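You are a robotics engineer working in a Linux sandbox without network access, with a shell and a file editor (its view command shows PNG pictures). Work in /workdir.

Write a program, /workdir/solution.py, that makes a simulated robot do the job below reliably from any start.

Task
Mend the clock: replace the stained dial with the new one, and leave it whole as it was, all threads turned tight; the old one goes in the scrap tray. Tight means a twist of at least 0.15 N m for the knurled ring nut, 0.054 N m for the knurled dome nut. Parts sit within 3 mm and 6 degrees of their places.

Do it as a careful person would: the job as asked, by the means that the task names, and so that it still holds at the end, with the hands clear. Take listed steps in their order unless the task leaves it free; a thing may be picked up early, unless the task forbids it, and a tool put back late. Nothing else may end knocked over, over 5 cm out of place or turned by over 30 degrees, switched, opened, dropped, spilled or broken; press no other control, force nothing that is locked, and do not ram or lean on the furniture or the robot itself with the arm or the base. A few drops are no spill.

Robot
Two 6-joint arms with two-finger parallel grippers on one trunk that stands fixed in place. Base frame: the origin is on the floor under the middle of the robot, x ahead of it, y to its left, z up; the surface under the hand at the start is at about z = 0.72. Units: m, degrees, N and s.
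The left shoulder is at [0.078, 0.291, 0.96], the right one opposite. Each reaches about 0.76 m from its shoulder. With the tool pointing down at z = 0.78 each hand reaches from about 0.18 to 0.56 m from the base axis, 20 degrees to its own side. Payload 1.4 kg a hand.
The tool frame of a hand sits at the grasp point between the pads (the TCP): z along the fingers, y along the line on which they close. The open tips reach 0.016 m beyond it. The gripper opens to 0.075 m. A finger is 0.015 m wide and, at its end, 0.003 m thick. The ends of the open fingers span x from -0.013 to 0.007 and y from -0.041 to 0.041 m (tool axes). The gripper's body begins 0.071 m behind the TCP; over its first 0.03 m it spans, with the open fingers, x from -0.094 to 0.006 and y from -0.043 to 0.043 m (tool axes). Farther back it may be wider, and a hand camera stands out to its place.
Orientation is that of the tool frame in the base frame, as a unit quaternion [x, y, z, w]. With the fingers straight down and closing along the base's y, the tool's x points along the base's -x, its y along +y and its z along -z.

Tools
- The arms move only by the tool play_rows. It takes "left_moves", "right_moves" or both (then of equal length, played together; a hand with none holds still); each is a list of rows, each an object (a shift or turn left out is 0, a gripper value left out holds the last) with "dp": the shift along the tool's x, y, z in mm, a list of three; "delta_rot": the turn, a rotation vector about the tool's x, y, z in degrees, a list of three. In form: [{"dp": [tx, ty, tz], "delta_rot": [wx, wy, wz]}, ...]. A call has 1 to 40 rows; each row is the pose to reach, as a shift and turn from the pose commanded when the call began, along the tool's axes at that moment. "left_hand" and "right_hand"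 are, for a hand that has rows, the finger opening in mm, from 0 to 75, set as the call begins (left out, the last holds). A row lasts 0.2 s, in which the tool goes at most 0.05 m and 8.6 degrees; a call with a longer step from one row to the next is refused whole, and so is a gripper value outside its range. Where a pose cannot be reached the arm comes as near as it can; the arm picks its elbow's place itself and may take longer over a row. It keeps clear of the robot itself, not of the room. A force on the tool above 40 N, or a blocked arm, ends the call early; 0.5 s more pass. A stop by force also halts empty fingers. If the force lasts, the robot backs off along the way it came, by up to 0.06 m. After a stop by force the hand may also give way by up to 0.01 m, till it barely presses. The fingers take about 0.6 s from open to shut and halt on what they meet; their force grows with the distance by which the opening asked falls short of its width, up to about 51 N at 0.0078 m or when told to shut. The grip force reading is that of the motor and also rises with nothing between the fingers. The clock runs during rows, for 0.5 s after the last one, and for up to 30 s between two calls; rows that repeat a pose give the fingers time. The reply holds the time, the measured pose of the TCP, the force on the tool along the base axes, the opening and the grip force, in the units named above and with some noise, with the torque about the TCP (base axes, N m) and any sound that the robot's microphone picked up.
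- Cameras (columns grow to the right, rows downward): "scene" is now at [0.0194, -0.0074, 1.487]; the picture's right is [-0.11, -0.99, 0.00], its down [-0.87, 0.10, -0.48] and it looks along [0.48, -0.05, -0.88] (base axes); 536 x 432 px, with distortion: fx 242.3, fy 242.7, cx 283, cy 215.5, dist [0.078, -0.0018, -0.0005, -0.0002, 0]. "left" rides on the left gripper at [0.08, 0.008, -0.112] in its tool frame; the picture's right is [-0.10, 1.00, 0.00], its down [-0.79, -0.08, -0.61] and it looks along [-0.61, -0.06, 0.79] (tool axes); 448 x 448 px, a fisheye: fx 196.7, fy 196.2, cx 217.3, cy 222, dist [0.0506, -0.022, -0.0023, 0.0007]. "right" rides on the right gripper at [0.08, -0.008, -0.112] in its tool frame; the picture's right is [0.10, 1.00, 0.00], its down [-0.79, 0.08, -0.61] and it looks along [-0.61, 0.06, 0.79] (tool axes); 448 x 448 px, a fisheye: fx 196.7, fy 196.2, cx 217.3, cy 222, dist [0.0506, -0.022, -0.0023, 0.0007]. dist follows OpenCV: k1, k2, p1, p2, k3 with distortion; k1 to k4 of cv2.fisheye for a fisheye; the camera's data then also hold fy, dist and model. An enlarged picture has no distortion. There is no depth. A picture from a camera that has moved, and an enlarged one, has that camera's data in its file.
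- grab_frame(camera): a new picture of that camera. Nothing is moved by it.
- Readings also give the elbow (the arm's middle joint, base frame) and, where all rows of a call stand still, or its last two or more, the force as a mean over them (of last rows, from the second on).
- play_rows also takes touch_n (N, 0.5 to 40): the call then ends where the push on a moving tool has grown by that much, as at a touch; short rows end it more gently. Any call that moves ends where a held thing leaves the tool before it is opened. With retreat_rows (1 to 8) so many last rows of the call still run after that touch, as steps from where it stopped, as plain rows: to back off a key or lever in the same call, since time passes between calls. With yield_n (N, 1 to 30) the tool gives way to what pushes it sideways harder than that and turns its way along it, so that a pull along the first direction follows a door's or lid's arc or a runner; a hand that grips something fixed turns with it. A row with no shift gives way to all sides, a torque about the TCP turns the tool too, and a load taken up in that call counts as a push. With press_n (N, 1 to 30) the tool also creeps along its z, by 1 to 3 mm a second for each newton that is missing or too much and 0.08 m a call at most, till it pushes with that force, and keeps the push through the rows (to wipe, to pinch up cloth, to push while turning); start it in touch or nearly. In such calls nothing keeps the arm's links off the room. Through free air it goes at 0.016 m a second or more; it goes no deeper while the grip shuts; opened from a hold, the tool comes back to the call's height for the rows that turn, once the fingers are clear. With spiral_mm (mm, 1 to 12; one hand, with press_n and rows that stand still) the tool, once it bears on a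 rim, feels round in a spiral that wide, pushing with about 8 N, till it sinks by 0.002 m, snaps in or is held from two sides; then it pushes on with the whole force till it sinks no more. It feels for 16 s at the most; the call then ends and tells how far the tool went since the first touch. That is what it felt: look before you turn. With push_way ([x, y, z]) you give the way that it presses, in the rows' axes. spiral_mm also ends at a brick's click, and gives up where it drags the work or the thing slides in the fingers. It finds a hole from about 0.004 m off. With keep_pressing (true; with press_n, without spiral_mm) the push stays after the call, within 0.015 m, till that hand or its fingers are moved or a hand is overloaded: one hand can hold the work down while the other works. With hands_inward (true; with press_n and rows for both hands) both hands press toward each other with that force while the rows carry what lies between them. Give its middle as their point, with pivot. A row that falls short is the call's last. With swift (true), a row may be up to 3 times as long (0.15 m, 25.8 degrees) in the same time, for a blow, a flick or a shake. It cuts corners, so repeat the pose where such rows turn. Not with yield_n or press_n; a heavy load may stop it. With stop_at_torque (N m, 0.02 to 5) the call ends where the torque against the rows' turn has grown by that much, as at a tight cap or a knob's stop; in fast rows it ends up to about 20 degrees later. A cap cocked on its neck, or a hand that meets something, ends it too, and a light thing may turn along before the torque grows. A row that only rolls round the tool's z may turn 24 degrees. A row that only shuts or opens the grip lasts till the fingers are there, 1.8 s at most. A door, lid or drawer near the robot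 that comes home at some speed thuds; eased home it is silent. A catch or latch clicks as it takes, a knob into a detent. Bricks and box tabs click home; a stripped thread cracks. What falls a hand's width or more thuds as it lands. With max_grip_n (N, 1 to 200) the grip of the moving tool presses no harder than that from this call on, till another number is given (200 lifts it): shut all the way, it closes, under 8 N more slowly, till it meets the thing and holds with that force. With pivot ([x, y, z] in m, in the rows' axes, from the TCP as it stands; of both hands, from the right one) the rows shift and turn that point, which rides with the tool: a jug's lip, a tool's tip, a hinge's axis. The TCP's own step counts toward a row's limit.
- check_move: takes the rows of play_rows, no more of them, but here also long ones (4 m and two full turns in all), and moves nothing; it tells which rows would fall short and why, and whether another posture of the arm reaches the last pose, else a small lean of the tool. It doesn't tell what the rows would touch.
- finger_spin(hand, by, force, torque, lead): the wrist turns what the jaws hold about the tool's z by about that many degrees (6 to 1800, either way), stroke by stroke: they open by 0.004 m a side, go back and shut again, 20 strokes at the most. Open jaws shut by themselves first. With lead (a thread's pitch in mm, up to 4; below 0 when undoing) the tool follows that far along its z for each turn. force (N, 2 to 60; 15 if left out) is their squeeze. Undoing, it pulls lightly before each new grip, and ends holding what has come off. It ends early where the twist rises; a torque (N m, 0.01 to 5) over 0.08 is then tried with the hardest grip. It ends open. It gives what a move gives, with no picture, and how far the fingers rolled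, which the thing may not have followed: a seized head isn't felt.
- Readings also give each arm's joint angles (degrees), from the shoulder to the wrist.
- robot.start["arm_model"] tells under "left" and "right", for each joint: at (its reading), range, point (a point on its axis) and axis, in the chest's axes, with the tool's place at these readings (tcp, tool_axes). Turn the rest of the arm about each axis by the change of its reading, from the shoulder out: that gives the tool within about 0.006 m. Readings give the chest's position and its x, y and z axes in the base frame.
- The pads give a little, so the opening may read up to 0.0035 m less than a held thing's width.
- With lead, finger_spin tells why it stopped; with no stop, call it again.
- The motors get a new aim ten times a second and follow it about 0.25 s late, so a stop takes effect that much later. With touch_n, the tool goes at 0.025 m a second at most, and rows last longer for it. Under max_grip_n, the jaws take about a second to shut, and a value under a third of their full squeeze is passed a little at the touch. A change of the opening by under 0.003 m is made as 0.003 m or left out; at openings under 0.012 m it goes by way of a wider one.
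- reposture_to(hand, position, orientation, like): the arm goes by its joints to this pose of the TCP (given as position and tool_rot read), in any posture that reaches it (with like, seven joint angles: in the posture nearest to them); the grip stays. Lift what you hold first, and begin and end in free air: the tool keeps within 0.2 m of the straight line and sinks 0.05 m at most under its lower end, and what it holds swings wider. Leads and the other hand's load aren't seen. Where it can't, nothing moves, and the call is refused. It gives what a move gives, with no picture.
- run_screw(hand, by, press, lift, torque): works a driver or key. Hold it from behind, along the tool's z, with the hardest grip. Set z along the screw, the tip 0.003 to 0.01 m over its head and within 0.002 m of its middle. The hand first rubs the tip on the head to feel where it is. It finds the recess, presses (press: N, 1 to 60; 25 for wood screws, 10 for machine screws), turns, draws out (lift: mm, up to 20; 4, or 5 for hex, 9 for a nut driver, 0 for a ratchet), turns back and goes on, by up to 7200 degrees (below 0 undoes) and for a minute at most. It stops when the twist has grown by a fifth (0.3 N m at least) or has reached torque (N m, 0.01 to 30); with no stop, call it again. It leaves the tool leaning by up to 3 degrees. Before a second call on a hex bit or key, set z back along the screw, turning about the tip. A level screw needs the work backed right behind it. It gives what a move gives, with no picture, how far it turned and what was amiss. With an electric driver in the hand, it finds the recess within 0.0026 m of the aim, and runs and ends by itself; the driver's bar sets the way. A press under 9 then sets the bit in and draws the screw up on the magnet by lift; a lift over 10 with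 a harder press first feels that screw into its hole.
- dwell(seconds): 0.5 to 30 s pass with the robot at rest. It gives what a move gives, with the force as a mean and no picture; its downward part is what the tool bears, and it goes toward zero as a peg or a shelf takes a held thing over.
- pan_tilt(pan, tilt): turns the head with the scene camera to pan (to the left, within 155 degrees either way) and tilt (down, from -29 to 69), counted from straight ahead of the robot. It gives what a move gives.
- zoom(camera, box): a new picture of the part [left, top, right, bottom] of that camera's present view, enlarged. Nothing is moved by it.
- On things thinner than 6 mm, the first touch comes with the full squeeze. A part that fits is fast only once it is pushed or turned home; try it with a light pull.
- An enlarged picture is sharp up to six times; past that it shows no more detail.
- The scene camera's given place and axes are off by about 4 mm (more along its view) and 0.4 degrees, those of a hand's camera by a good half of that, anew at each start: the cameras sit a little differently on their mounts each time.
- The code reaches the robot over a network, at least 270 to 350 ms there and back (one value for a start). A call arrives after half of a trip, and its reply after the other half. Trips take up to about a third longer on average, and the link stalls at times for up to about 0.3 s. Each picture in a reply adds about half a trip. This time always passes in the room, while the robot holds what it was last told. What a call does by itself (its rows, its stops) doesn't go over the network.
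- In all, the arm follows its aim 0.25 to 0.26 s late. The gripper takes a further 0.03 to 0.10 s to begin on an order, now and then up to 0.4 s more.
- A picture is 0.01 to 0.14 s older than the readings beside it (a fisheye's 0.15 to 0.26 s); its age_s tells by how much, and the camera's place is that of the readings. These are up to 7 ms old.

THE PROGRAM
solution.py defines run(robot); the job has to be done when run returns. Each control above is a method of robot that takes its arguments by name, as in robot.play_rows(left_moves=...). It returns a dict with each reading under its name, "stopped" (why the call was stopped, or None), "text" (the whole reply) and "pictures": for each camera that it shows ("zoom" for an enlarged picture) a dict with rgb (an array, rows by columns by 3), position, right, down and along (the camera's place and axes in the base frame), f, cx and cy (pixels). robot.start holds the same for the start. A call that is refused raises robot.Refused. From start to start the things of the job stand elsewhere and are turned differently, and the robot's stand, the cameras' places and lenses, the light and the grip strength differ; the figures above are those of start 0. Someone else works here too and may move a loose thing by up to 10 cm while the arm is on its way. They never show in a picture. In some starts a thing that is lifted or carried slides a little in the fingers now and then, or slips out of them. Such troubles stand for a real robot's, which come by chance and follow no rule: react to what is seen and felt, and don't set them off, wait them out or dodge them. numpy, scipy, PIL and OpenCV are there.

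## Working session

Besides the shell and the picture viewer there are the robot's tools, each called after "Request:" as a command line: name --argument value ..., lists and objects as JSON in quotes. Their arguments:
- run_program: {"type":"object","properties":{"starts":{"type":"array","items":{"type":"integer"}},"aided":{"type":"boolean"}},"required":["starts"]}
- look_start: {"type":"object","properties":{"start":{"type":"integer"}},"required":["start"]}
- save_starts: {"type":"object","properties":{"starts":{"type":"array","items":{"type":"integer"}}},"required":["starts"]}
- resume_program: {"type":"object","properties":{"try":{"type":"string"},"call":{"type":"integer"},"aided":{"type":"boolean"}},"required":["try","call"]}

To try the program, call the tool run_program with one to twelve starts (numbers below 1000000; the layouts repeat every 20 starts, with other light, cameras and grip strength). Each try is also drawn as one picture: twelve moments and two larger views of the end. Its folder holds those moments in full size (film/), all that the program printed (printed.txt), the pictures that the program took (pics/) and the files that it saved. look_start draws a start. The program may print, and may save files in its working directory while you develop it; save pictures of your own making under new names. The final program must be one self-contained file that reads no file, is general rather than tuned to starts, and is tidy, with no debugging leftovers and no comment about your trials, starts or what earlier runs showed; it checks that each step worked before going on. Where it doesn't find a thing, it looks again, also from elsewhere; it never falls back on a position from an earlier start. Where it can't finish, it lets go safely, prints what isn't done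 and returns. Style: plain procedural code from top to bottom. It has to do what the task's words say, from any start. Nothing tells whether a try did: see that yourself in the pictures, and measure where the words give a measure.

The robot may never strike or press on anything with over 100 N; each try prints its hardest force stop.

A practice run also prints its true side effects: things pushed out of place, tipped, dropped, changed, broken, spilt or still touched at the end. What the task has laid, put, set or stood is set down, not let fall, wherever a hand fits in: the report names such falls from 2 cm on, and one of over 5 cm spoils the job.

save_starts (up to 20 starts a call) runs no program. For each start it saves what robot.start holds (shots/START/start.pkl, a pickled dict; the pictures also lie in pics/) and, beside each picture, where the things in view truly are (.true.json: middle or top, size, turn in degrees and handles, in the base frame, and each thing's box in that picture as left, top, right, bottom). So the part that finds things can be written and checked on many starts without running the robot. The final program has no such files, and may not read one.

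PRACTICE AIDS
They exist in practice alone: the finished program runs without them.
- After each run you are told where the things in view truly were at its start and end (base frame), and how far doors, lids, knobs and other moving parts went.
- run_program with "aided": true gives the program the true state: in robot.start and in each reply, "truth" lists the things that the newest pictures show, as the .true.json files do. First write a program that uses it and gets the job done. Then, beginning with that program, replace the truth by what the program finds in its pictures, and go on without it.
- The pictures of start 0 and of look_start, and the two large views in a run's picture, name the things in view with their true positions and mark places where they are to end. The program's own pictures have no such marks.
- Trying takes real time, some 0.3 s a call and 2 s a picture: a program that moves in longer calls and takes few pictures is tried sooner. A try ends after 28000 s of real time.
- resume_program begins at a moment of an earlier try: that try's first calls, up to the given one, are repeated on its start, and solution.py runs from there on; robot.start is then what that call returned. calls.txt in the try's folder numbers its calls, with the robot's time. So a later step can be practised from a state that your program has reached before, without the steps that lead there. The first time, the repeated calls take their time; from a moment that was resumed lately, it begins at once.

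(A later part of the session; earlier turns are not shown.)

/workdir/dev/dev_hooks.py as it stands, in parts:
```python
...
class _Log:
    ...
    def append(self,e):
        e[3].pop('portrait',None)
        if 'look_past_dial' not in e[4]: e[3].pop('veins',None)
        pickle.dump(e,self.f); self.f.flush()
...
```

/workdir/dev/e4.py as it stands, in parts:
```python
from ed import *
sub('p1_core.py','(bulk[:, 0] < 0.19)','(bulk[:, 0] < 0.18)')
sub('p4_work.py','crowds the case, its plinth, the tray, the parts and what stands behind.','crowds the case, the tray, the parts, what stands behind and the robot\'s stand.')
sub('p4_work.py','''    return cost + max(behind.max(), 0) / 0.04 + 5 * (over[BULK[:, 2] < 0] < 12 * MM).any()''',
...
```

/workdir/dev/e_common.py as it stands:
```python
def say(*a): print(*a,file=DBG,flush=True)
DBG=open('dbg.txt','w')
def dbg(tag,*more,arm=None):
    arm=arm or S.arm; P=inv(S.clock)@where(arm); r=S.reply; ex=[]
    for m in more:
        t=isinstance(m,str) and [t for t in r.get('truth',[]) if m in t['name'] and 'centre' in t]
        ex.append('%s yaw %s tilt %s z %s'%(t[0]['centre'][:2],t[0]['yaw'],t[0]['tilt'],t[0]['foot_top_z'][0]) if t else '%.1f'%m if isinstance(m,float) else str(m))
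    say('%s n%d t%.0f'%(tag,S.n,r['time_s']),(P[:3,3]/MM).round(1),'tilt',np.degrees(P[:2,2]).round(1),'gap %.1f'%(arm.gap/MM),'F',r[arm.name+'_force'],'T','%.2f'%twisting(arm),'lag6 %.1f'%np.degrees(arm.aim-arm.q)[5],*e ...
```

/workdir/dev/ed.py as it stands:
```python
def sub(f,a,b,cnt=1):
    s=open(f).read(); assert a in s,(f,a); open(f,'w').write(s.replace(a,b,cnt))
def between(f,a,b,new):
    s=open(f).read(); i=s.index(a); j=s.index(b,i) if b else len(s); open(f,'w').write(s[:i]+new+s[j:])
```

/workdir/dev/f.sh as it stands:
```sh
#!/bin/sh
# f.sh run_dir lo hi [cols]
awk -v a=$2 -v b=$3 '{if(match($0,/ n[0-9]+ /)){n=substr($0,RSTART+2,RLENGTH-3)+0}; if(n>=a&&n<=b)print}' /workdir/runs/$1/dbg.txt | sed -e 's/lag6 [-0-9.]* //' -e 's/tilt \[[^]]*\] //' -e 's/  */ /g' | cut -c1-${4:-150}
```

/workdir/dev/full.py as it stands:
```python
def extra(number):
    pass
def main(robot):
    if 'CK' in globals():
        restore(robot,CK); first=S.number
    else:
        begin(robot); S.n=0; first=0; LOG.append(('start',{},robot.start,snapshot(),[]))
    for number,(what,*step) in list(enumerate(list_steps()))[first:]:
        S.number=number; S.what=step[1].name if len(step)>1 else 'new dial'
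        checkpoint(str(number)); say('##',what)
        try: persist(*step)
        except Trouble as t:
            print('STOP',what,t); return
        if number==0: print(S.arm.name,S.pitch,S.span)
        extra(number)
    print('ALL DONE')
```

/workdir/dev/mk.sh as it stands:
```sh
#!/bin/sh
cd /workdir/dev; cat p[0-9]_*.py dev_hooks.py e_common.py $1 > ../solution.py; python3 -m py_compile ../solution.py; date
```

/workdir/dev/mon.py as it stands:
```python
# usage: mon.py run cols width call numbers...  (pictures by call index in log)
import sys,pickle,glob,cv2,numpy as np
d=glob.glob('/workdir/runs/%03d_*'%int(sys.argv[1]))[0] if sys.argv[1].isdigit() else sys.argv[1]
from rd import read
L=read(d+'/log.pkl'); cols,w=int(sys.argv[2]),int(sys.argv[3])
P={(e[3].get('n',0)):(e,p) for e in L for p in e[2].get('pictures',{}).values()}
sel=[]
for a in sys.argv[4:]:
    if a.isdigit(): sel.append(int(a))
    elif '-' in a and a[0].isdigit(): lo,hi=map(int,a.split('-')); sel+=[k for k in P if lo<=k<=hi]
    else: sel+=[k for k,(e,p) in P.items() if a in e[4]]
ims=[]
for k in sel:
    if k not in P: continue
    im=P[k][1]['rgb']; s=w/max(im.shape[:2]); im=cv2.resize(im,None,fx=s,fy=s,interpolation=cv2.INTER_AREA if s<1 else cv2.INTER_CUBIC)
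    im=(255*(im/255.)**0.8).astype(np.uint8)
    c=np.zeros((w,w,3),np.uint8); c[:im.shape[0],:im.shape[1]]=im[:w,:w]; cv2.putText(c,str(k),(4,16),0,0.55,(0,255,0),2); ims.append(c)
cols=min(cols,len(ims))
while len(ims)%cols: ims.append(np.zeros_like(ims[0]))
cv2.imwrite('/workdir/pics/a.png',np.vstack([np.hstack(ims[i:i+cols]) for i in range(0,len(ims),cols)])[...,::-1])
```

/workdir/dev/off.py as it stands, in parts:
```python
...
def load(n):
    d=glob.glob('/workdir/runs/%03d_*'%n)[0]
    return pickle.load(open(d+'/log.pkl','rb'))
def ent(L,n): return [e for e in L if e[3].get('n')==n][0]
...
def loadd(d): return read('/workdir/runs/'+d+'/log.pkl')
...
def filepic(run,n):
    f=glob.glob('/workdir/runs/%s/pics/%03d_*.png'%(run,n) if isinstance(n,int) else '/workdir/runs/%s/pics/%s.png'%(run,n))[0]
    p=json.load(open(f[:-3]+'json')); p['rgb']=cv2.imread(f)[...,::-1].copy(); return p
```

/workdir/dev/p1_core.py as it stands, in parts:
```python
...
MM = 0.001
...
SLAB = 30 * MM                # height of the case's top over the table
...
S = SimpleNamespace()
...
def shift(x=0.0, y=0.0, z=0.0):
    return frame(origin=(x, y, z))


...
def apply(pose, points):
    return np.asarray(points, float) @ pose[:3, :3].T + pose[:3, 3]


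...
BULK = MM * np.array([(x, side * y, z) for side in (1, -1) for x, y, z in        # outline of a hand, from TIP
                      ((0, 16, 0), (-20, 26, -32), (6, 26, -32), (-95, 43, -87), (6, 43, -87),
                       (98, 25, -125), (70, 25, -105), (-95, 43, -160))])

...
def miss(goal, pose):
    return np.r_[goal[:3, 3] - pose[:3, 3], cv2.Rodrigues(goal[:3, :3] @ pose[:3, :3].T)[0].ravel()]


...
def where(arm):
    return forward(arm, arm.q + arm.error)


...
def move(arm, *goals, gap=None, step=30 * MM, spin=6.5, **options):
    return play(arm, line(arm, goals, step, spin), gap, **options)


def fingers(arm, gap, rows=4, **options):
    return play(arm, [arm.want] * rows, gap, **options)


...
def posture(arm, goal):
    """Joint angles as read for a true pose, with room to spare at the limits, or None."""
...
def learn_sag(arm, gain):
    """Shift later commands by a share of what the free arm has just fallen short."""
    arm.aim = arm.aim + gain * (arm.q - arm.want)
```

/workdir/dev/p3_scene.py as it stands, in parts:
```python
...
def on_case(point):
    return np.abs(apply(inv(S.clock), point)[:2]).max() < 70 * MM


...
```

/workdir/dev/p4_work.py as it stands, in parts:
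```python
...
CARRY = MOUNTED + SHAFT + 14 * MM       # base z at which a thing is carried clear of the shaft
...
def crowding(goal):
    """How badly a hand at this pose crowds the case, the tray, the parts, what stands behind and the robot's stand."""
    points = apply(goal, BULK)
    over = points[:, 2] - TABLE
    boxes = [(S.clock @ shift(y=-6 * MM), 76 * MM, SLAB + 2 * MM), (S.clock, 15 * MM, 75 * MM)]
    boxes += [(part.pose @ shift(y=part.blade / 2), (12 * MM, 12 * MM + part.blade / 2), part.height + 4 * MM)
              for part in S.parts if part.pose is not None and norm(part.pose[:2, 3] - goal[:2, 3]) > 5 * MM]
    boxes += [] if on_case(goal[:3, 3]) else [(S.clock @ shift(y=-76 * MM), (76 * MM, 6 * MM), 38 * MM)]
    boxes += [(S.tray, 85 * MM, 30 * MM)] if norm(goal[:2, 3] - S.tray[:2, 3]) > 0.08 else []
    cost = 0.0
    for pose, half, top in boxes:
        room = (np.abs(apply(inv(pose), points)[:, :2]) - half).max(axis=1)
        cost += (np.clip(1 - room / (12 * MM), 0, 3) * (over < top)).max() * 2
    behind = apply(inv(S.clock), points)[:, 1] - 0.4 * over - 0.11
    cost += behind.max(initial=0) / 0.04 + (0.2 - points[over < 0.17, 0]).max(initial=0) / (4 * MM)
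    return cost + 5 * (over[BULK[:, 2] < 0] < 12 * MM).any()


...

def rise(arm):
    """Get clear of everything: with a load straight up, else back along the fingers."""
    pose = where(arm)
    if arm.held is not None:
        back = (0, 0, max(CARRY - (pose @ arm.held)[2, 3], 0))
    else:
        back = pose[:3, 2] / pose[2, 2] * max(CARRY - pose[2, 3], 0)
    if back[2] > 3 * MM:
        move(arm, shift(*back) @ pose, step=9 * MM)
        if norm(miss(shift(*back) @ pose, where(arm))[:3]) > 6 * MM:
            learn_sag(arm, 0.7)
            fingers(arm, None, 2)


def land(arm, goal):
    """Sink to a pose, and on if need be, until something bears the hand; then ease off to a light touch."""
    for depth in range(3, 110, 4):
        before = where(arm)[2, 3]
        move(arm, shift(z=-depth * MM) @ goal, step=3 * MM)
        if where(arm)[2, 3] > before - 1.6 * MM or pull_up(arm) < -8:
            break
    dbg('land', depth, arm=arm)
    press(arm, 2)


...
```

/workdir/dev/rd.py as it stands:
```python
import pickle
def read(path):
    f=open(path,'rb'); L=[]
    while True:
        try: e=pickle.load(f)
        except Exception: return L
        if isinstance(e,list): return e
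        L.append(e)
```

Request:
run_program --starts '[104,119,105,116]' --aided true

```text
start 104: the program ran to its end; ended at 231 s after 102 calls; force stops 0; side effects: none; picture: runs/042_start104/film.png
truly, at the start (base frame, m): new dial middle [0.275, 0.202, 0.727], turned 134.0 degrees; knurled ring nut middle [0.32, -0.09, 0.757], turned -90.0 degrees; hour hand middle [0.332, -0.09, 0.765], turned -90.0 degrees; minute hand middle [0.339, -0.09, 0.774], turned -90.0 degrees; knurled dome nut middle [0.32, -0.09, 0.784], turned -90.0 degrees; stained dial middle [0.32, -0.09, 0.757], turned -90.0 degrees; scrap tray top [0.39, -0.35, 0.724], turned -90.0 degrees; scrap tray middle [0.39, -0.35, 0.734], turned -90.0 degrees; onyx clock case middle [0.314, -0.09, 0.752], turned -90.0 degrees; round gem middle [0.32, -0.56, 0.726], turned -90.0 degrees; leaflet middle [0.667, -0.14, 0.853], turned -80.0 degrees; small round gem middle [0.32, -0.63, 0.726], turned -90.0 degrees; rose attar vial middle [0.31, 0.395, 0.75], turned -78.0 degrees; square gem middle [0.39, -0.63, 0.726], turned -110.0 degrees; drop gem middle [0.248, -0.629, 0.726], turned 60.0 degrees
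truly, at the end (base frame, m): new dial middle [0.275, 0.202, 0.727], turned 134.0 degrees; knurled ring nut middle [0.319, -0.089, 0.757], turned -90.0 degrees; hour hand middle [0.33, -0.089, 0.765], turned -90.0 degrees; minute hand middle [0.268, -0.241, 0.724], turned -180.0 degrees; knurled dome nut middle [0.331, -0.212, 0.726], turned -140.0 degrees; stained dial middle [0.319, -0.089, 0.757], turned -90.0 degrees; scrap tray top [0.39, -0.35, 0.724], turned -90.0 degrees; onyx clock case middle [0.313, -0.089, 0.752], turned -90.0 degrees; scrap tray middle [0.39, -0.35, 0.734], turned -90.0 degrees; rose attar vial middle [0.31, 0.395, 0.75], turned -78.0 degrees; khus attar vial middle [0.26, 0.475, 0.75], turned -55.0 degrees; jasmine attar vial middle [0.39, 0.475, 0.75], turned -110.0 degrees; attar gift stand middle [0.34, 0.655, 0.732], turned -90.0 degrees; leaflet middle [0.667, -0.14, 0.853], turned -80.0 degrees; round gem middle [0.32, -0.56, 0.726], turned -90.0 degrees; small round gem middle [0.32, -0.63, 0.726], turned -90.0 degrees
right 0 (-72, 150)
misplace failed the dome nut is not between the fingers
EXC Trouble("a pose is beyond the right arm's reach")

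start 119: the program ran to its end; ended at 753 s after 335 calls; force stops 0; side effects: none; picture: runs/042_start119/film.png
truly, at the start (base frame, m): new dial middle [0.38, 0.078, 0.727], turned -151.0 degrees; knurled ring nut middle [0.32, -0.14, 0.757], turned -90.0 degrees; hour hand middle [0.332, -0.14, 0.765], turned -90.0 degrees; minute hand middle [0.339, -0.14, 0.774], turned -90.0 degrees; knurled dome nut middle [0.32, -0.14, 0.784], turned -90.0 degrees; stained dial middle [0.32, -0.14, 0.757], turned -90.0 degrees; scrap tray top [0.39, -0.4, 0.724], turned -90.0 degrees; onyx clock case middle [0.314, -0.14, 0.752], turned -90.0 degrees; scrap tray middle [0.39, -0.4, 0.734], turned -90.0 degrees; rose attar vial middle [0.31, 0.345, 0.75], turned -78.0 degrees; leaflet middle [0.661, -0.154, 0.853], turned -96.0 degrees; round gem middle [0.32, -0.61, 0.726], turned -90.0 degrees
truly, at the end (base frame, m): new dial middle [0.38, 0.078, 0.727], turned -151.0 degrees; knurled ring nut middle [0.32, -0.14, 0.757], turned -90.0 degrees; hour hand middle [0.331, -0.14, 0.765], turned -90.0 degrees; minute hand middle [0.339, -0.14, 0.774], turned -89.0 degrees; knurled dome nut middle [0.32, -0.14, 0.784], turned -13.0 degrees; stained dial middle [0.32, -0.14, 0.757], turned -90.0 degrees; scrap tray top [0.39, -0.4, 0.724], turned -90.0 degrees; khus attar vial middle [0.26, 0.425, 0.75], turned -55.0 degrees; rose attar vial middle [0.31, 0.345, 0.75], turned -78.0 degrees; jasmine attar vial middle [0.39, 0.425, 0.75], turned -110.0 degrees; scrap tray middle [0.39, -0.4, 0.734], turned -90.0 degrees; round gem middle [0.32, -0.61, 0.726], turned -90.0 degrees; attar gift stand middle [0.34, 0.605, 0.732], turned -90.0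 degrees; onyx clock case middle [0.314, -0.14, 0.752], turned -90.0 degrees; drop gem middle [0.248, -0.679, 0.726], turned 60.0 degrees; small round gem middle [0.32, -0.68, 0.726], turned -90.0 degrees
right 0 (-84, 144)
misplaced dome nut [ 0.33 -0.26] [ 0.24 -0.32] -20 -75
misplaced minute hand [ 0.27 -0.27] [ 0.26 -0.27] -20 90
back minute hand 196
Mishap: the dome nut is not where it was.
back dome nut 334
EXC Fin()

start 105: the program ran to its end; ended at 662 s after 303 calls; force stops 0; side effects: none; picture: runs/042_start105/film.png
truly, at the start (base frame, m): new dial middle [0.357, 0.1, 0.727], turned 129.0 degrees; knurled ring nut middle [0.32, -0.09, 0.757], turned -90.0 degrees; hour hand middle [0.332, -0.09, 0.765], turned -90.0 degrees; minute hand middle [0.339, -0.09, 0.774], turned -90.0 degrees; knurled dome nut middle [0.32, -0.09, 0.784], turned -90.0 degrees; stained dial middle [0.32, -0.09, 0.757], turned -90.0 degrees; scrap tray top [0.39, -0.35, 0.724], turned -90.0 degrees; onyx clock case middle [0.314, -0.09, 0.752], turned -90.0 degrees; scrap tray middle [0.39, -0.35, 0.734], turned -90.0 degrees; leaflet middle [0.628, -0.188, 0.853], turned -87.0 degrees; round gem middle [0.32, -0.56, 0.726], turned -90.0 degrees; rose attar vial middle [0.31, 0.395, 0.75], turned -78.0 degrees
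truly, at the end (base frame, m): new dial middle [0.357, 0.1, 0.727], turned 129.0 degrees; knurled ring nut middle [0.32, -0.09, 0.757], turned -90.0 degrees; hour hand middle [0.331, -0.09, 0.765], turned -90.0 degrees; minute hand middle [0.339, -0.09, 0.774], turned -90.0 degrees; knurled dome nut middle [0.32, -0.09, 0.784], turned 11.0 degrees; stained dial middle [0.32, -0.09, 0.757], turned -90.0 degrees; scrap tray top [0.39, -0.35, 0.724], turned -90.0 degrees; rose attar vial middle [0.31, 0.395, 0.75], turned -78.0 degrees; khus attar vial middle [0.26, 0.475, 0.75], turned -55.0 degrees; jasmine attar vial middle [0.39, 0.475, 0.75], turned -110.0 degrees; scrap tray middle [0.39, -0.35, 0.734], turned -90.0 degrees; round gem middle [0.32, -0.56, 0.726], turned -90.0 degrees; drop gem middle [0.248, -0.629, 0.726], turned 60.0 degrees; small round gem middle [0.32, -0.63, 0.726], turned -90.0 degrees; attar gift stand middle [0.34, 0.655, 0.732], turned -90.0 degrees; square gem middle [0.39, -0.63, 0.726], turned -110.0 degrees
right 0 (-72, 150)
misplace failed the dome nut is not between the fingers
misplaced minute hand [ 0.26 -0.23] [ 0.24 -0.23] -20 15
back minute hand 190
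back dome nut 302
EXC Fin()

start 116: the program ran to its end; ended at 751 s after 362 calls; force stops 0; side effects: none; picture: runs/042_start116/film.png
truly, at the start (base frame, m): new dial middle [0.425, 0.152, 0.727], turned 112.0 degrees; knurled ring nut middle [0.37, -0.09, 0.757], turned -90.0 degrees; hour hand middle [0.382, -0.09, 0.765], turned -90.0 degrees; minute hand middle [0.389, -0.09, 0.774], turned -90.0 degrees; knurled dome nut middle [0.37, -0.09, 0.784], turned -90.0 degrees; stained dial middle [0.37, -0.09, 0.757], turned -90.0 degrees; scrap tray top [0.44, -0.35, 0.724], turned -90.0 degrees; onyx clock case middle [0.364, -0.09, 0.752], turned -90.0 degrees; scrap tray middle [0.44, -0.35, 0.734], turned -90.0 degrees; leaflet middle [0.65, 0.008, 0.853], turned -98.0 degrees; rose attar vial middle [0.36, 0.395, 0.75], turned -78.0 degrees
truly, at the end (base frame, m): new dial middle [0.425, 0.152, 0.727], turned 112.0 degrees; knurled ring nut middle [0.37, -0.09, 0.757], turned -90.0 degrees; hour hand middle [0.381, -0.09, 0.765], turned -90.0 degrees; minute hand middle [0.389, -0.09, 0.774], turned -90.0 degrees; knurled dome nut middle [0.37, -0.09, 0.784], turned -34.0 degrees; stained dial middle [0.37, -0.09, 0.757], turned -90.0 degrees; scrap tray top [0.44, -0.35, 0.724], turned -90.0 degrees; khus attar vial middle [0.31, 0.475, 0.75], turned -55.0 degrees; rose attar vial middle [0.36, 0.395, 0.75], turned -78.0 degrees; jasmine attar vial middle [0.44, 0.475, 0.75], turned -110.0 degrees; scrap tray middle [0.44, -0.35, 0.734], turned -90.0 degrees; round gem middle [0.37, -0.56, 0.726], turned -90.0 degrees; drop gem middle [0.298, -0.629, 0.726], turned 60.0 degrees; small round gem middle [0.37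, -0.63, 0.726], turned -90.0 degrees; attar gift stand middle [0.39, 0.655, 0.732], turned -90.0 degrees; square gem middle [0.44, -0.63, 0.726], turned -110.0 degrees
right 0 (-72, 144)
misplaced dome nut [ 0.33 -0.22] [ 0.22 -0.22] -35 0
misplaced minute hand [ 0.39 -0.22] [ 0.27 -0.28] -20 0
Mishap: the minute hand is not where it was.
back minute hand 236
Mishap: the dome nut is not where it was.
back dome nut 361
EXC Fin()
```

```bash
cd /workdir; dev/f.sh 042_start104 88 102 200;  awk '/parked/{c++} c>=2' runs/042_start105/dbg.txt | head -12 | cut -c1-170; python3 dev/mon.py runs/042_start104 3 400 90-101
```

```text
 see minute hand n88 0.80 [3.04 0.33] 0.0
parked n88 t204 [133.4 -45.8 -4.4] gap 25.7 F [-0.1, 0.0, -1.6] T 0.03 [0.268, -0.241] yaw -180.0 tilt 0 z 0.72
 see dome nut n93 0.91 [ 0.74 -0.86] 0.0
 see dome nut n96 0.85 [-0.56 -0.65] -0.0
land n97 t222 [124.5 10.8 -12.1] gap 31.7 F [-0.9, -0.5, 8.6] T 0.01 3
 see dome nut n99 0.61 [-0.77 2.98] -0.0
landed n99 t224 [124.7 11.4 -29.6] gap 31.7 F [-1.0, -0.1, 1.0] T 0.01 [0.331, -0.212] yaw -140.0 tilt 0 z 0.72 -0.8 0.6
Traceback (most recent call last):
 File "solution.py", line 1915, in extra
 try: misplace(part)
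 ~~~~~~~~^^^^^^
 File "solution.py", line 1907, in misplace
 fetch(S.arm,part,grip); set_down(S.arm,to); rise(S.arm); part.pose=old; TRUE[part.name]=to
 ~~~~~^^^^^^^^^^^^^^^^^
 File "solution.py", line 1573, in fetch
 grip_part(arm, part, 45)
 ~~~~~~~~~^^^^^^^^^^^^^^^
 File "solution.py", line 1119, in grip_part
 raise Trouble("the %s is not between the fingers" % part.name)
<run_path>.Trouble: the dome nut is not between the fingers

During handling of the above exception, another exception occurred:

Traceback (most recent call last):
 File "solution.py", line 1099, in let_go
 rise(arm)
 ~~~~^^^^^
 File "solution.py", line 1055, in rise
 move(arm, shift(*back) @ pose, step=9 * MM)
 ~~~~^^^^^^^^^^^^^^^^^^^^^^^^^^^^^^^^^^^^^^^
 File "solution.py", line 228, in move
 return play(arm, line(arm, goals, step, spin), gap, **options)
 File "solution.py", line 186, in play
 raise Trouble("a pose is beyond the %s arm's reach" % arm.name)
<run_path>.Trouble: a pose is beyond the right arm's reach

parked n95 t208 [135.3 -49.7  -2.3] tilt [-0.2  0.7] gap 25.7 F [0.7, -1.6, -1.0] T 0.03 lag6 0.5 [0.259, -0.247] yaw -180.0 tilt 0 z 0.72
   see dome nut n100 0.88 [ 0.24 -0.77] 0.0
   see dome nut n103 0.82 [-1.24  0.08] -0.0
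land n105 t227 [125.9   4.2 -22. ] tilt [ 10.  -17.4] gap 31.7 F [0.1, -1.2, 8.4] T 0.08 lag6 0.4 7
   see dome nut n107 0.81 [ 1.52 -1.17] 0.0
landed n107 t229 [126.3   3.9 -30.9] tilt [  9.9 -17.6] gap 31.7 F [-0.5, -0.6, 0.1] T 0.02 lag6 0.1 [0.324, -0.214] yaw -137.0 tilt 0 z 0.72 1.3 -0.2
   see minute hand n115 0.73 [1.7  0.21] 0.0
   see minute hand n118 0.74 [ 0.43 -0.29] -0.0
land n121 t256 [135.9 -65.  -39.6] tilt [-19.3  -5.8] gap 30.7 F [-1.8, -2.0, 7.6] T 0.01 lag6 -0.0 11
   see minute hand n123 0.74 [-0.08  0.39] -0.0
landed n123 t258 [135.9 -66.  -30.9] tilt [-19.3  -6.1] gap 30.7 F [0.2, -2.3, 2.3] T 0.03 lag6 0.3 [0.259, -0.247] yaw -180.0 tilt 0 z 0.72 -3.5 4.6
land n126 t264 [137.7 -55.7 -31. ] tilt [-19.6  -4.9] gap 30.4 F [-1.5, -1.7, 10.8] T 0.04 lag6 -0.3 7
```

View /workdir/runs/042_start104/film.png

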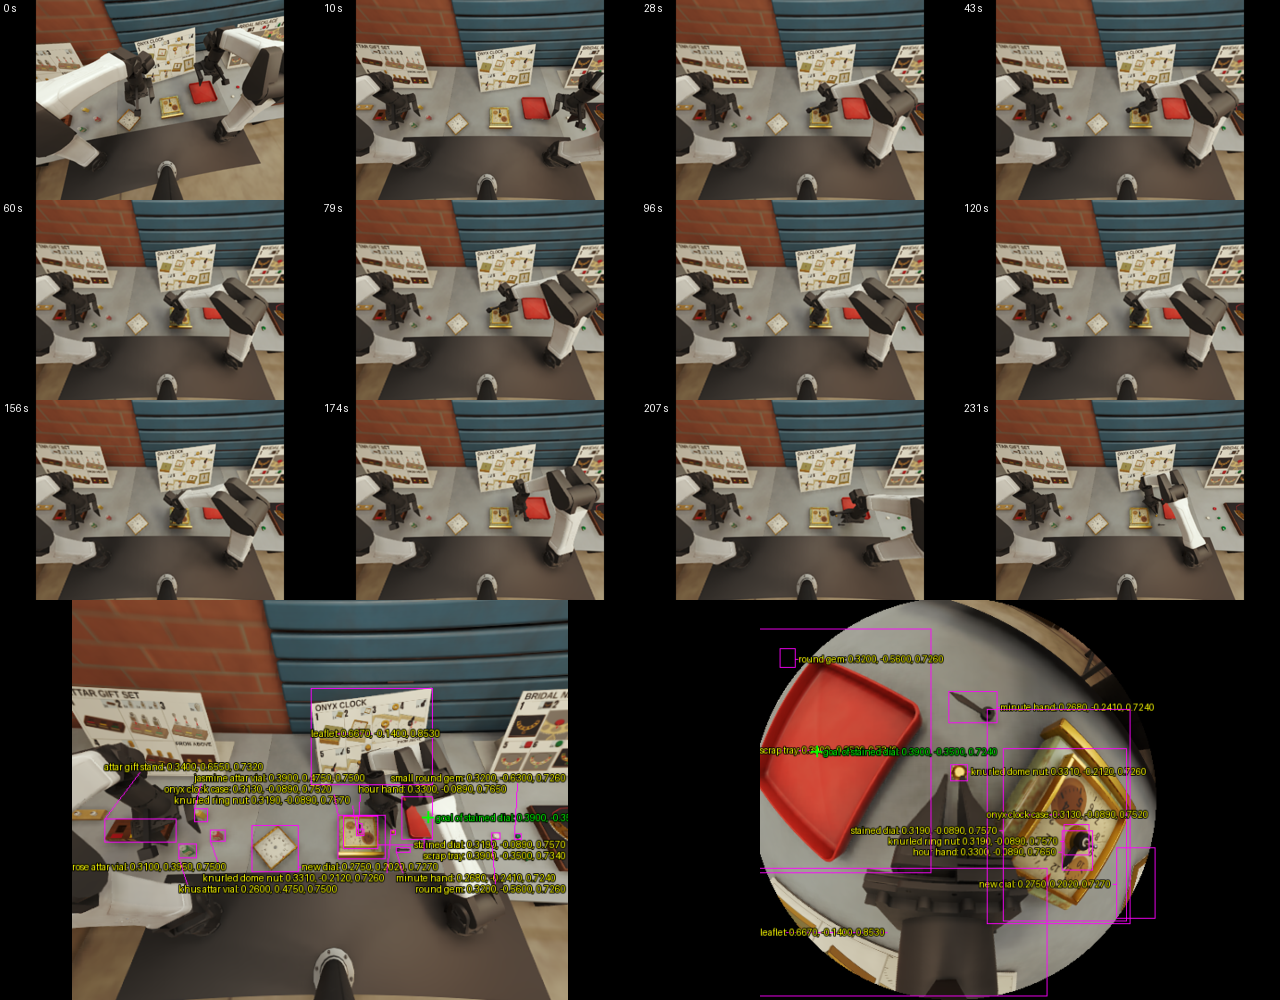

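```bash
cd /workdir/dev; python3 - <<'E'
from off import *
for run,ns in (('042_start104',(95,97,98,100)),('042_start105',(102,104,105,106,108))):
    L=loadd(run)
    for n in ns:
        e=ent(L,n); vars(S).update(e[3]); P=inv(S.clock)@where(S.arm)
        print(run,n,e[4][-3:],P[:3,3]/MM,'tilt',np.degrees(P[:2,2]),'gap',S.arm.gap,'F',e[2]['right_force'],'T',e[2]['right_torque'],np.degrees(S.arm.q).round(),np.degrees(S.arm.aim-S.arm.q))
        if n in(97,105): print((apply(P,BULK)/MM+[0,0,33]).round()[[3,4,5,7,11,12,13,15]].tolist(),'tray',(inv(S.clock)@S.tray)[:2,3])
E
ls ../runs/042_start104/film; python3 - <<'E'
import cv2,glob,numpy as np
f=sorted(glob.glob('/workdir/runs/042_start104/film/*'))
ims=[cv2.imread(x) for x in f if x.endswith('png')]
print([i.shape for i in ims])
im=ims[11][120:280,240:400]; cv2.imwrite('/workdir/pics/a.png',cv2.resize(im,None,fx=5,fy=5,interpolation=cv2.INTER_CUBIC))
E
```

```text
042_start104 95 ['straddle_on_table', 'move', 'play'] [124.98  10.79  -7.3 ] tilt [ 16.34 -28.48] gap 0.0317 F [0.1, -0.4, 0.6] T [-0.02, 0.03, -0.05] [23. 63. 78. 73. 94. -5.] [ 0.23 -7.97  1.03  6.86  0.26 -0.32]
042_start104 97 ['land', 'move', 'play'] [124.53  10.79 -12.15] tilt [ 16.62 -29.12] gap 0.0317 F [-0.9, -0.5, 8.6] T [0.32, -0.27, -0.08] [23. 64. 76. 73. 94. -6.] [ 0.14 -1.02  1.41 -1.25  0.29 -0.21]
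[[23.0, 100.0, 36.0], [65.0, 29.0, 95.0], [107.0, -7.0, 180.0], [2.0, 137.0, 95.0], [98.0, 143.0, 36.0], [139.0, 72.0, 95.0], [150.0, 18.0, 179.0], [77.0, 180.0, 95.0]] tray [0.26 0.07]
042_start104 98 ['land', 'press', 'play'] [124.72  11.41 -10.32] tilt [ 16.45 -29.15] gap 0.0317 F [-1.0, -0.1, 1.0] T [0.07, -0.04, -0.02] [22. 64. 76. 74. 94. -6.] [ 0.45  2.9   0.61 -4.29  0.24  0.19]
042_start104 100 ['grip_part', 'fingers', 'play'] [122.25  16.93 -34.64] tilt [ 15.94 -27.79] gap 0.0 F [1.5, 0.5, -1.0] T [-0.03, 0.02, 0.01] [23. 64. 76. 72. 94. -6.] [ 0.12 -0.19 -0.26 -0.4  -0.23 -0.15]
042_start105 102 ['straddle_on_table', 'move', 'play'] [126.7    3.54  -8.21] tilt [  9.77 -17.02] gap 0.0317 F [0.3, 0.6, 1.1] T [0.01, 0.04, -0.02] [21. 48. 97. 56. 93. -6.] [ 0.17 -7.22 -1.48  9.11  0.27 -0.24]
042_start105 104 ['land', 'move', 'play'] [126.04   2.77 -21.82] tilt [  9.94 -17.45] gap 0.0317 F [-2.2, -1.4, 7.1] T [0.41, -0.35, -0.05] [21. 50. 97. 54. 93. -6.] [ 0.02 -1.48  0.9   0.98  0.32 -0.25]
042_start105 105 ['land', 'move', 'play'] [125.93   4.24 -22.  ] tilt [ 10.01 -17.44] gap 0.0317 F [0.1, -1.2, 8.4] T [0.66, -0.46, -0.05] [21. 51. 96. 54. 93. -6.] [ 0.21  2.06  0.41 -2.83  0.1   0.37]
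[[29.0, 86.0, 59.0], [76.0, 4.0, 95.0], [129.0, -50.0, 163.0], [16.0, 108.0, 128.0], [103.0, 129.0, 59.0], [151.0, 48.0, 94.0], [172.0, -24.0, 162.0], [90.0, 151.0, 127.0]] tray [0.26 0.07]
042_start105 106 ['land', 'press', 'play'] [126.31   3.89 -20.77] tilt [  9.92 -17.64] gap 0.0317 F [-0.5, -0.6, 0.1] T [0.09, -0.02, -0.05] [21. 51. 96. 55. 93. -7.] [ 0.27  2.8   0.19 -3.7   0.23  0.78]
042_start105 108 ['grip_part', 'fingers', 'play'] [123.17  10.9  -31.15] tilt [  9.23 -16.16] gap 0.0 F [1.2, 1.1, -0.4] T [-0.06, 0.02, -0.01] [21. 50. 96. 54. 93. -7.] [ 0.25  0.11 -0.11 -0.41 -0.01  0.05]
00_0s.png
01_10s.png
02_28s.png
03_43s.png
04_60s.png
05_79s.png
06_96s.png
07_120s.png
08_156s.png
09_174s.png
10_207s.png
11_231s.png
[(400, 640, 3), (400, 640, 3), (400, 640, 3), (400, 640, 3), (400, 640, 3), (400, 640, 3), (400, 640, 3), (400, 640, 3), (400, 640, 3), (400, 640, 3), (400, 640, 3), (400, 640, 3)]
```

View /workdir/pics/a.png

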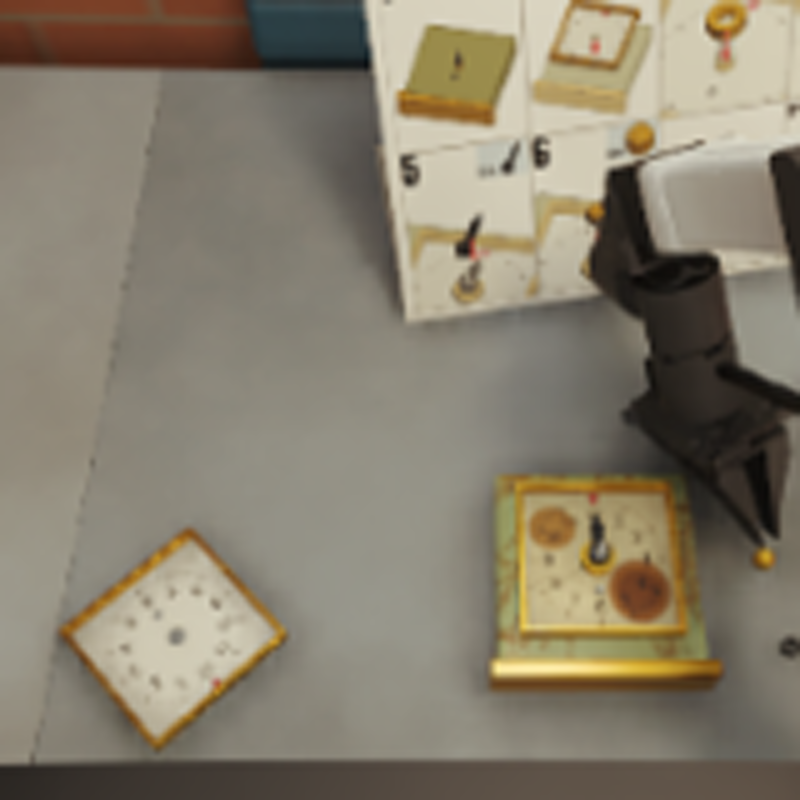

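```bash
cd /workdir/dev; cat > e5.py <<'E'
from ed import *
sub('p1_core.py','''                      ((0, 16, 0), (-20, 26, -32), (6, 26, -32), (-95, 43, -87), (6, 43, -87),
''','''                      ((0, 16, 0), (-20, 26, -32), (6, 26, -32), (-58, 40, -58), (-95, 43, -87), (6, 43, -87),
''')
sub('p4_work.py','''    boxes = [(S.clock @ shift(y=-6 * MM), 76 * MM, SLAB + 2 * MM), (S.clock, 15 * MM, 75 * MM)]
''','''    boxes = [(S.clock @ shift(y=-6 * MM), 76 * MM, SLAB + (2 if on_case(goal[:3, 3]) else 14) * MM),
             (S.clock, 15 * MM, 75 * MM)]
''')
sub('p4_work.py','''    boxes += [] if on_case(goal[:3, 3]) else [(S.clock @ shift(y=-76 * MM), (76 * MM, 6 * MM), 38 * MM)]
''','')
between('p4_work.py','def rise(arm):','def land(','''def rise(arm):
    """Get clear of everything: back along the fingers if they are empty and the arm allows it, else straight up."""
    pose = where(arm)
    lift = CARRY - (pose if arm.held is None else pose @ arm.held)[2, 3]
    if lift < 3 * MM:
        return
    goal = pose @ shift(z=lift / pose[2, 2])
    if arm.held is not None or posture(arm, goal) is None:
        goal = shift(z=lift) @ pose
    move(arm, goal, step=9 * MM)
    if norm(miss(goal, where(arm))[:3]) > 6 * MM:
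        learn_sag(arm, 0.7)
        fingers(arm, None, 2)


''')
E
python3 e5.py; cat > t19.py <<'E'
import sys,glob,pickle
import numpy as np
res=[]
for d in ('/workdir/dev/old/v039','/workdir/dev'):
    G={'say':lambda *a:None}
    for f in sorted(glob.glob(d+'/p[0-9]_*.py')): exec(open(f).read(),G)
    seen={}
    for f in sorted(glob.glob('/workdir/runs/03[5-9]_start*/ck_1.pkl')): seen[int(f.split('start')[1].split('/')[0])%20]=f
    import off
    out=[]
    for k in sorted(seen):
        S=G['S']; vars(S).clear(); vars(S).update(pickle.load(open(seen[k],'rb'))); S.tried=[]
        fs=[f for f in sorted(glob.glob(seen[k][:-8]+'pics/*scene.png')) if int(f.split('/')[-1].split('_')[0])<=S.n]
        S.overview=off.filepic(seen[k].split('/')[3],fs[-1].split('/')[-1][:-4])
        for p in S.parts: p.spot=None
        for p in S.parts:
            if 'steady_pitch' in G: p.pitch=G['steady_pitch']() if p.blade else S.pitch
            G['choose_spot'](p)
        for p in S.parts: p.pose=p.spot
        s=''
        for src,goals in ((S.clock,[S.tray@G['level'](0,0,0.003,y) for y in (0,90,180,270)]),(S.dial,[S.clock])):
            c,arm,grip,goal=G['best_carry'](src,goals)
            s+=' %.2f %s %s |'%(c,arm and arm.name[0],[i for i,g in enumerate(G['RIM_GRIPS']) if g is grip])
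        sv=''
        for p in S.parts[::-1]:
            S.pitch=getattr(p,'pitch',S.pitch) if 'steady_pitch' in G else S.pitch
            sv+='y' if G['choose_grip'](p)[2] else 'N'; p.pose=None
        out.append(s+sv)
    res.append(out)
for k,(a,b) in enumerate(zip(*res)): print(k,a,'   =>' if a!=b else '',b if a!=b else '')
E
python3 t19.py
```

```text
0  0.00 r [6] | 1.48 l [33] |yyyy  
1  0.00 r [42] | 1.31 l [3] |yyyy  
2  0.00 r [30] | inf None [] |yyyy  
3  0.62 r [43] | 0.00 l [30] |yyyy  
4  0.00 r [30] | 0.00 l [30] |yyyy  
5  0.00 r [30] | 0.00 r [12] |yyyy  
6  0.00 r [30] | 0.00 r [42] |yyyy  
7  0.00 r [42] | 0.00 l [30] |yyyy  
8  0.00 r [42] | 0.65 l [30] |yyyy  
9  0.00 r [0] | 0.00 l [36] |yyyy  
10  0.00 r [6] | 4.70 l [41] |yyyy  
11  0.00 r [42] | 0.13 l [30] |yyyy  
12  0.00 r [0] | inf None [] |yyyy  
13  0.00 r [12] | inf None [] |yyyy  
14  0.00 r [42] | inf None [] |yyyy  
15  0.00 r [0] | 1.20 l [3] |yyyy  
16  0.00 r [42] | inf None [] |yyyy  
17  0.70 r [43] | 0.89 l [12] |yyyy  
18  0.00 r [42] | 0.00 r [42] |yyyy  
19  0.00 r [42] | 0.17 r [0] |yyyy  
```

```bash
cd /workdir/dev; rm -f ../runs/03[0-6]_*/log.pkl; cat full.py > tmp.py; ./mk.sh tmp.py
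```

```text
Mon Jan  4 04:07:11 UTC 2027
```

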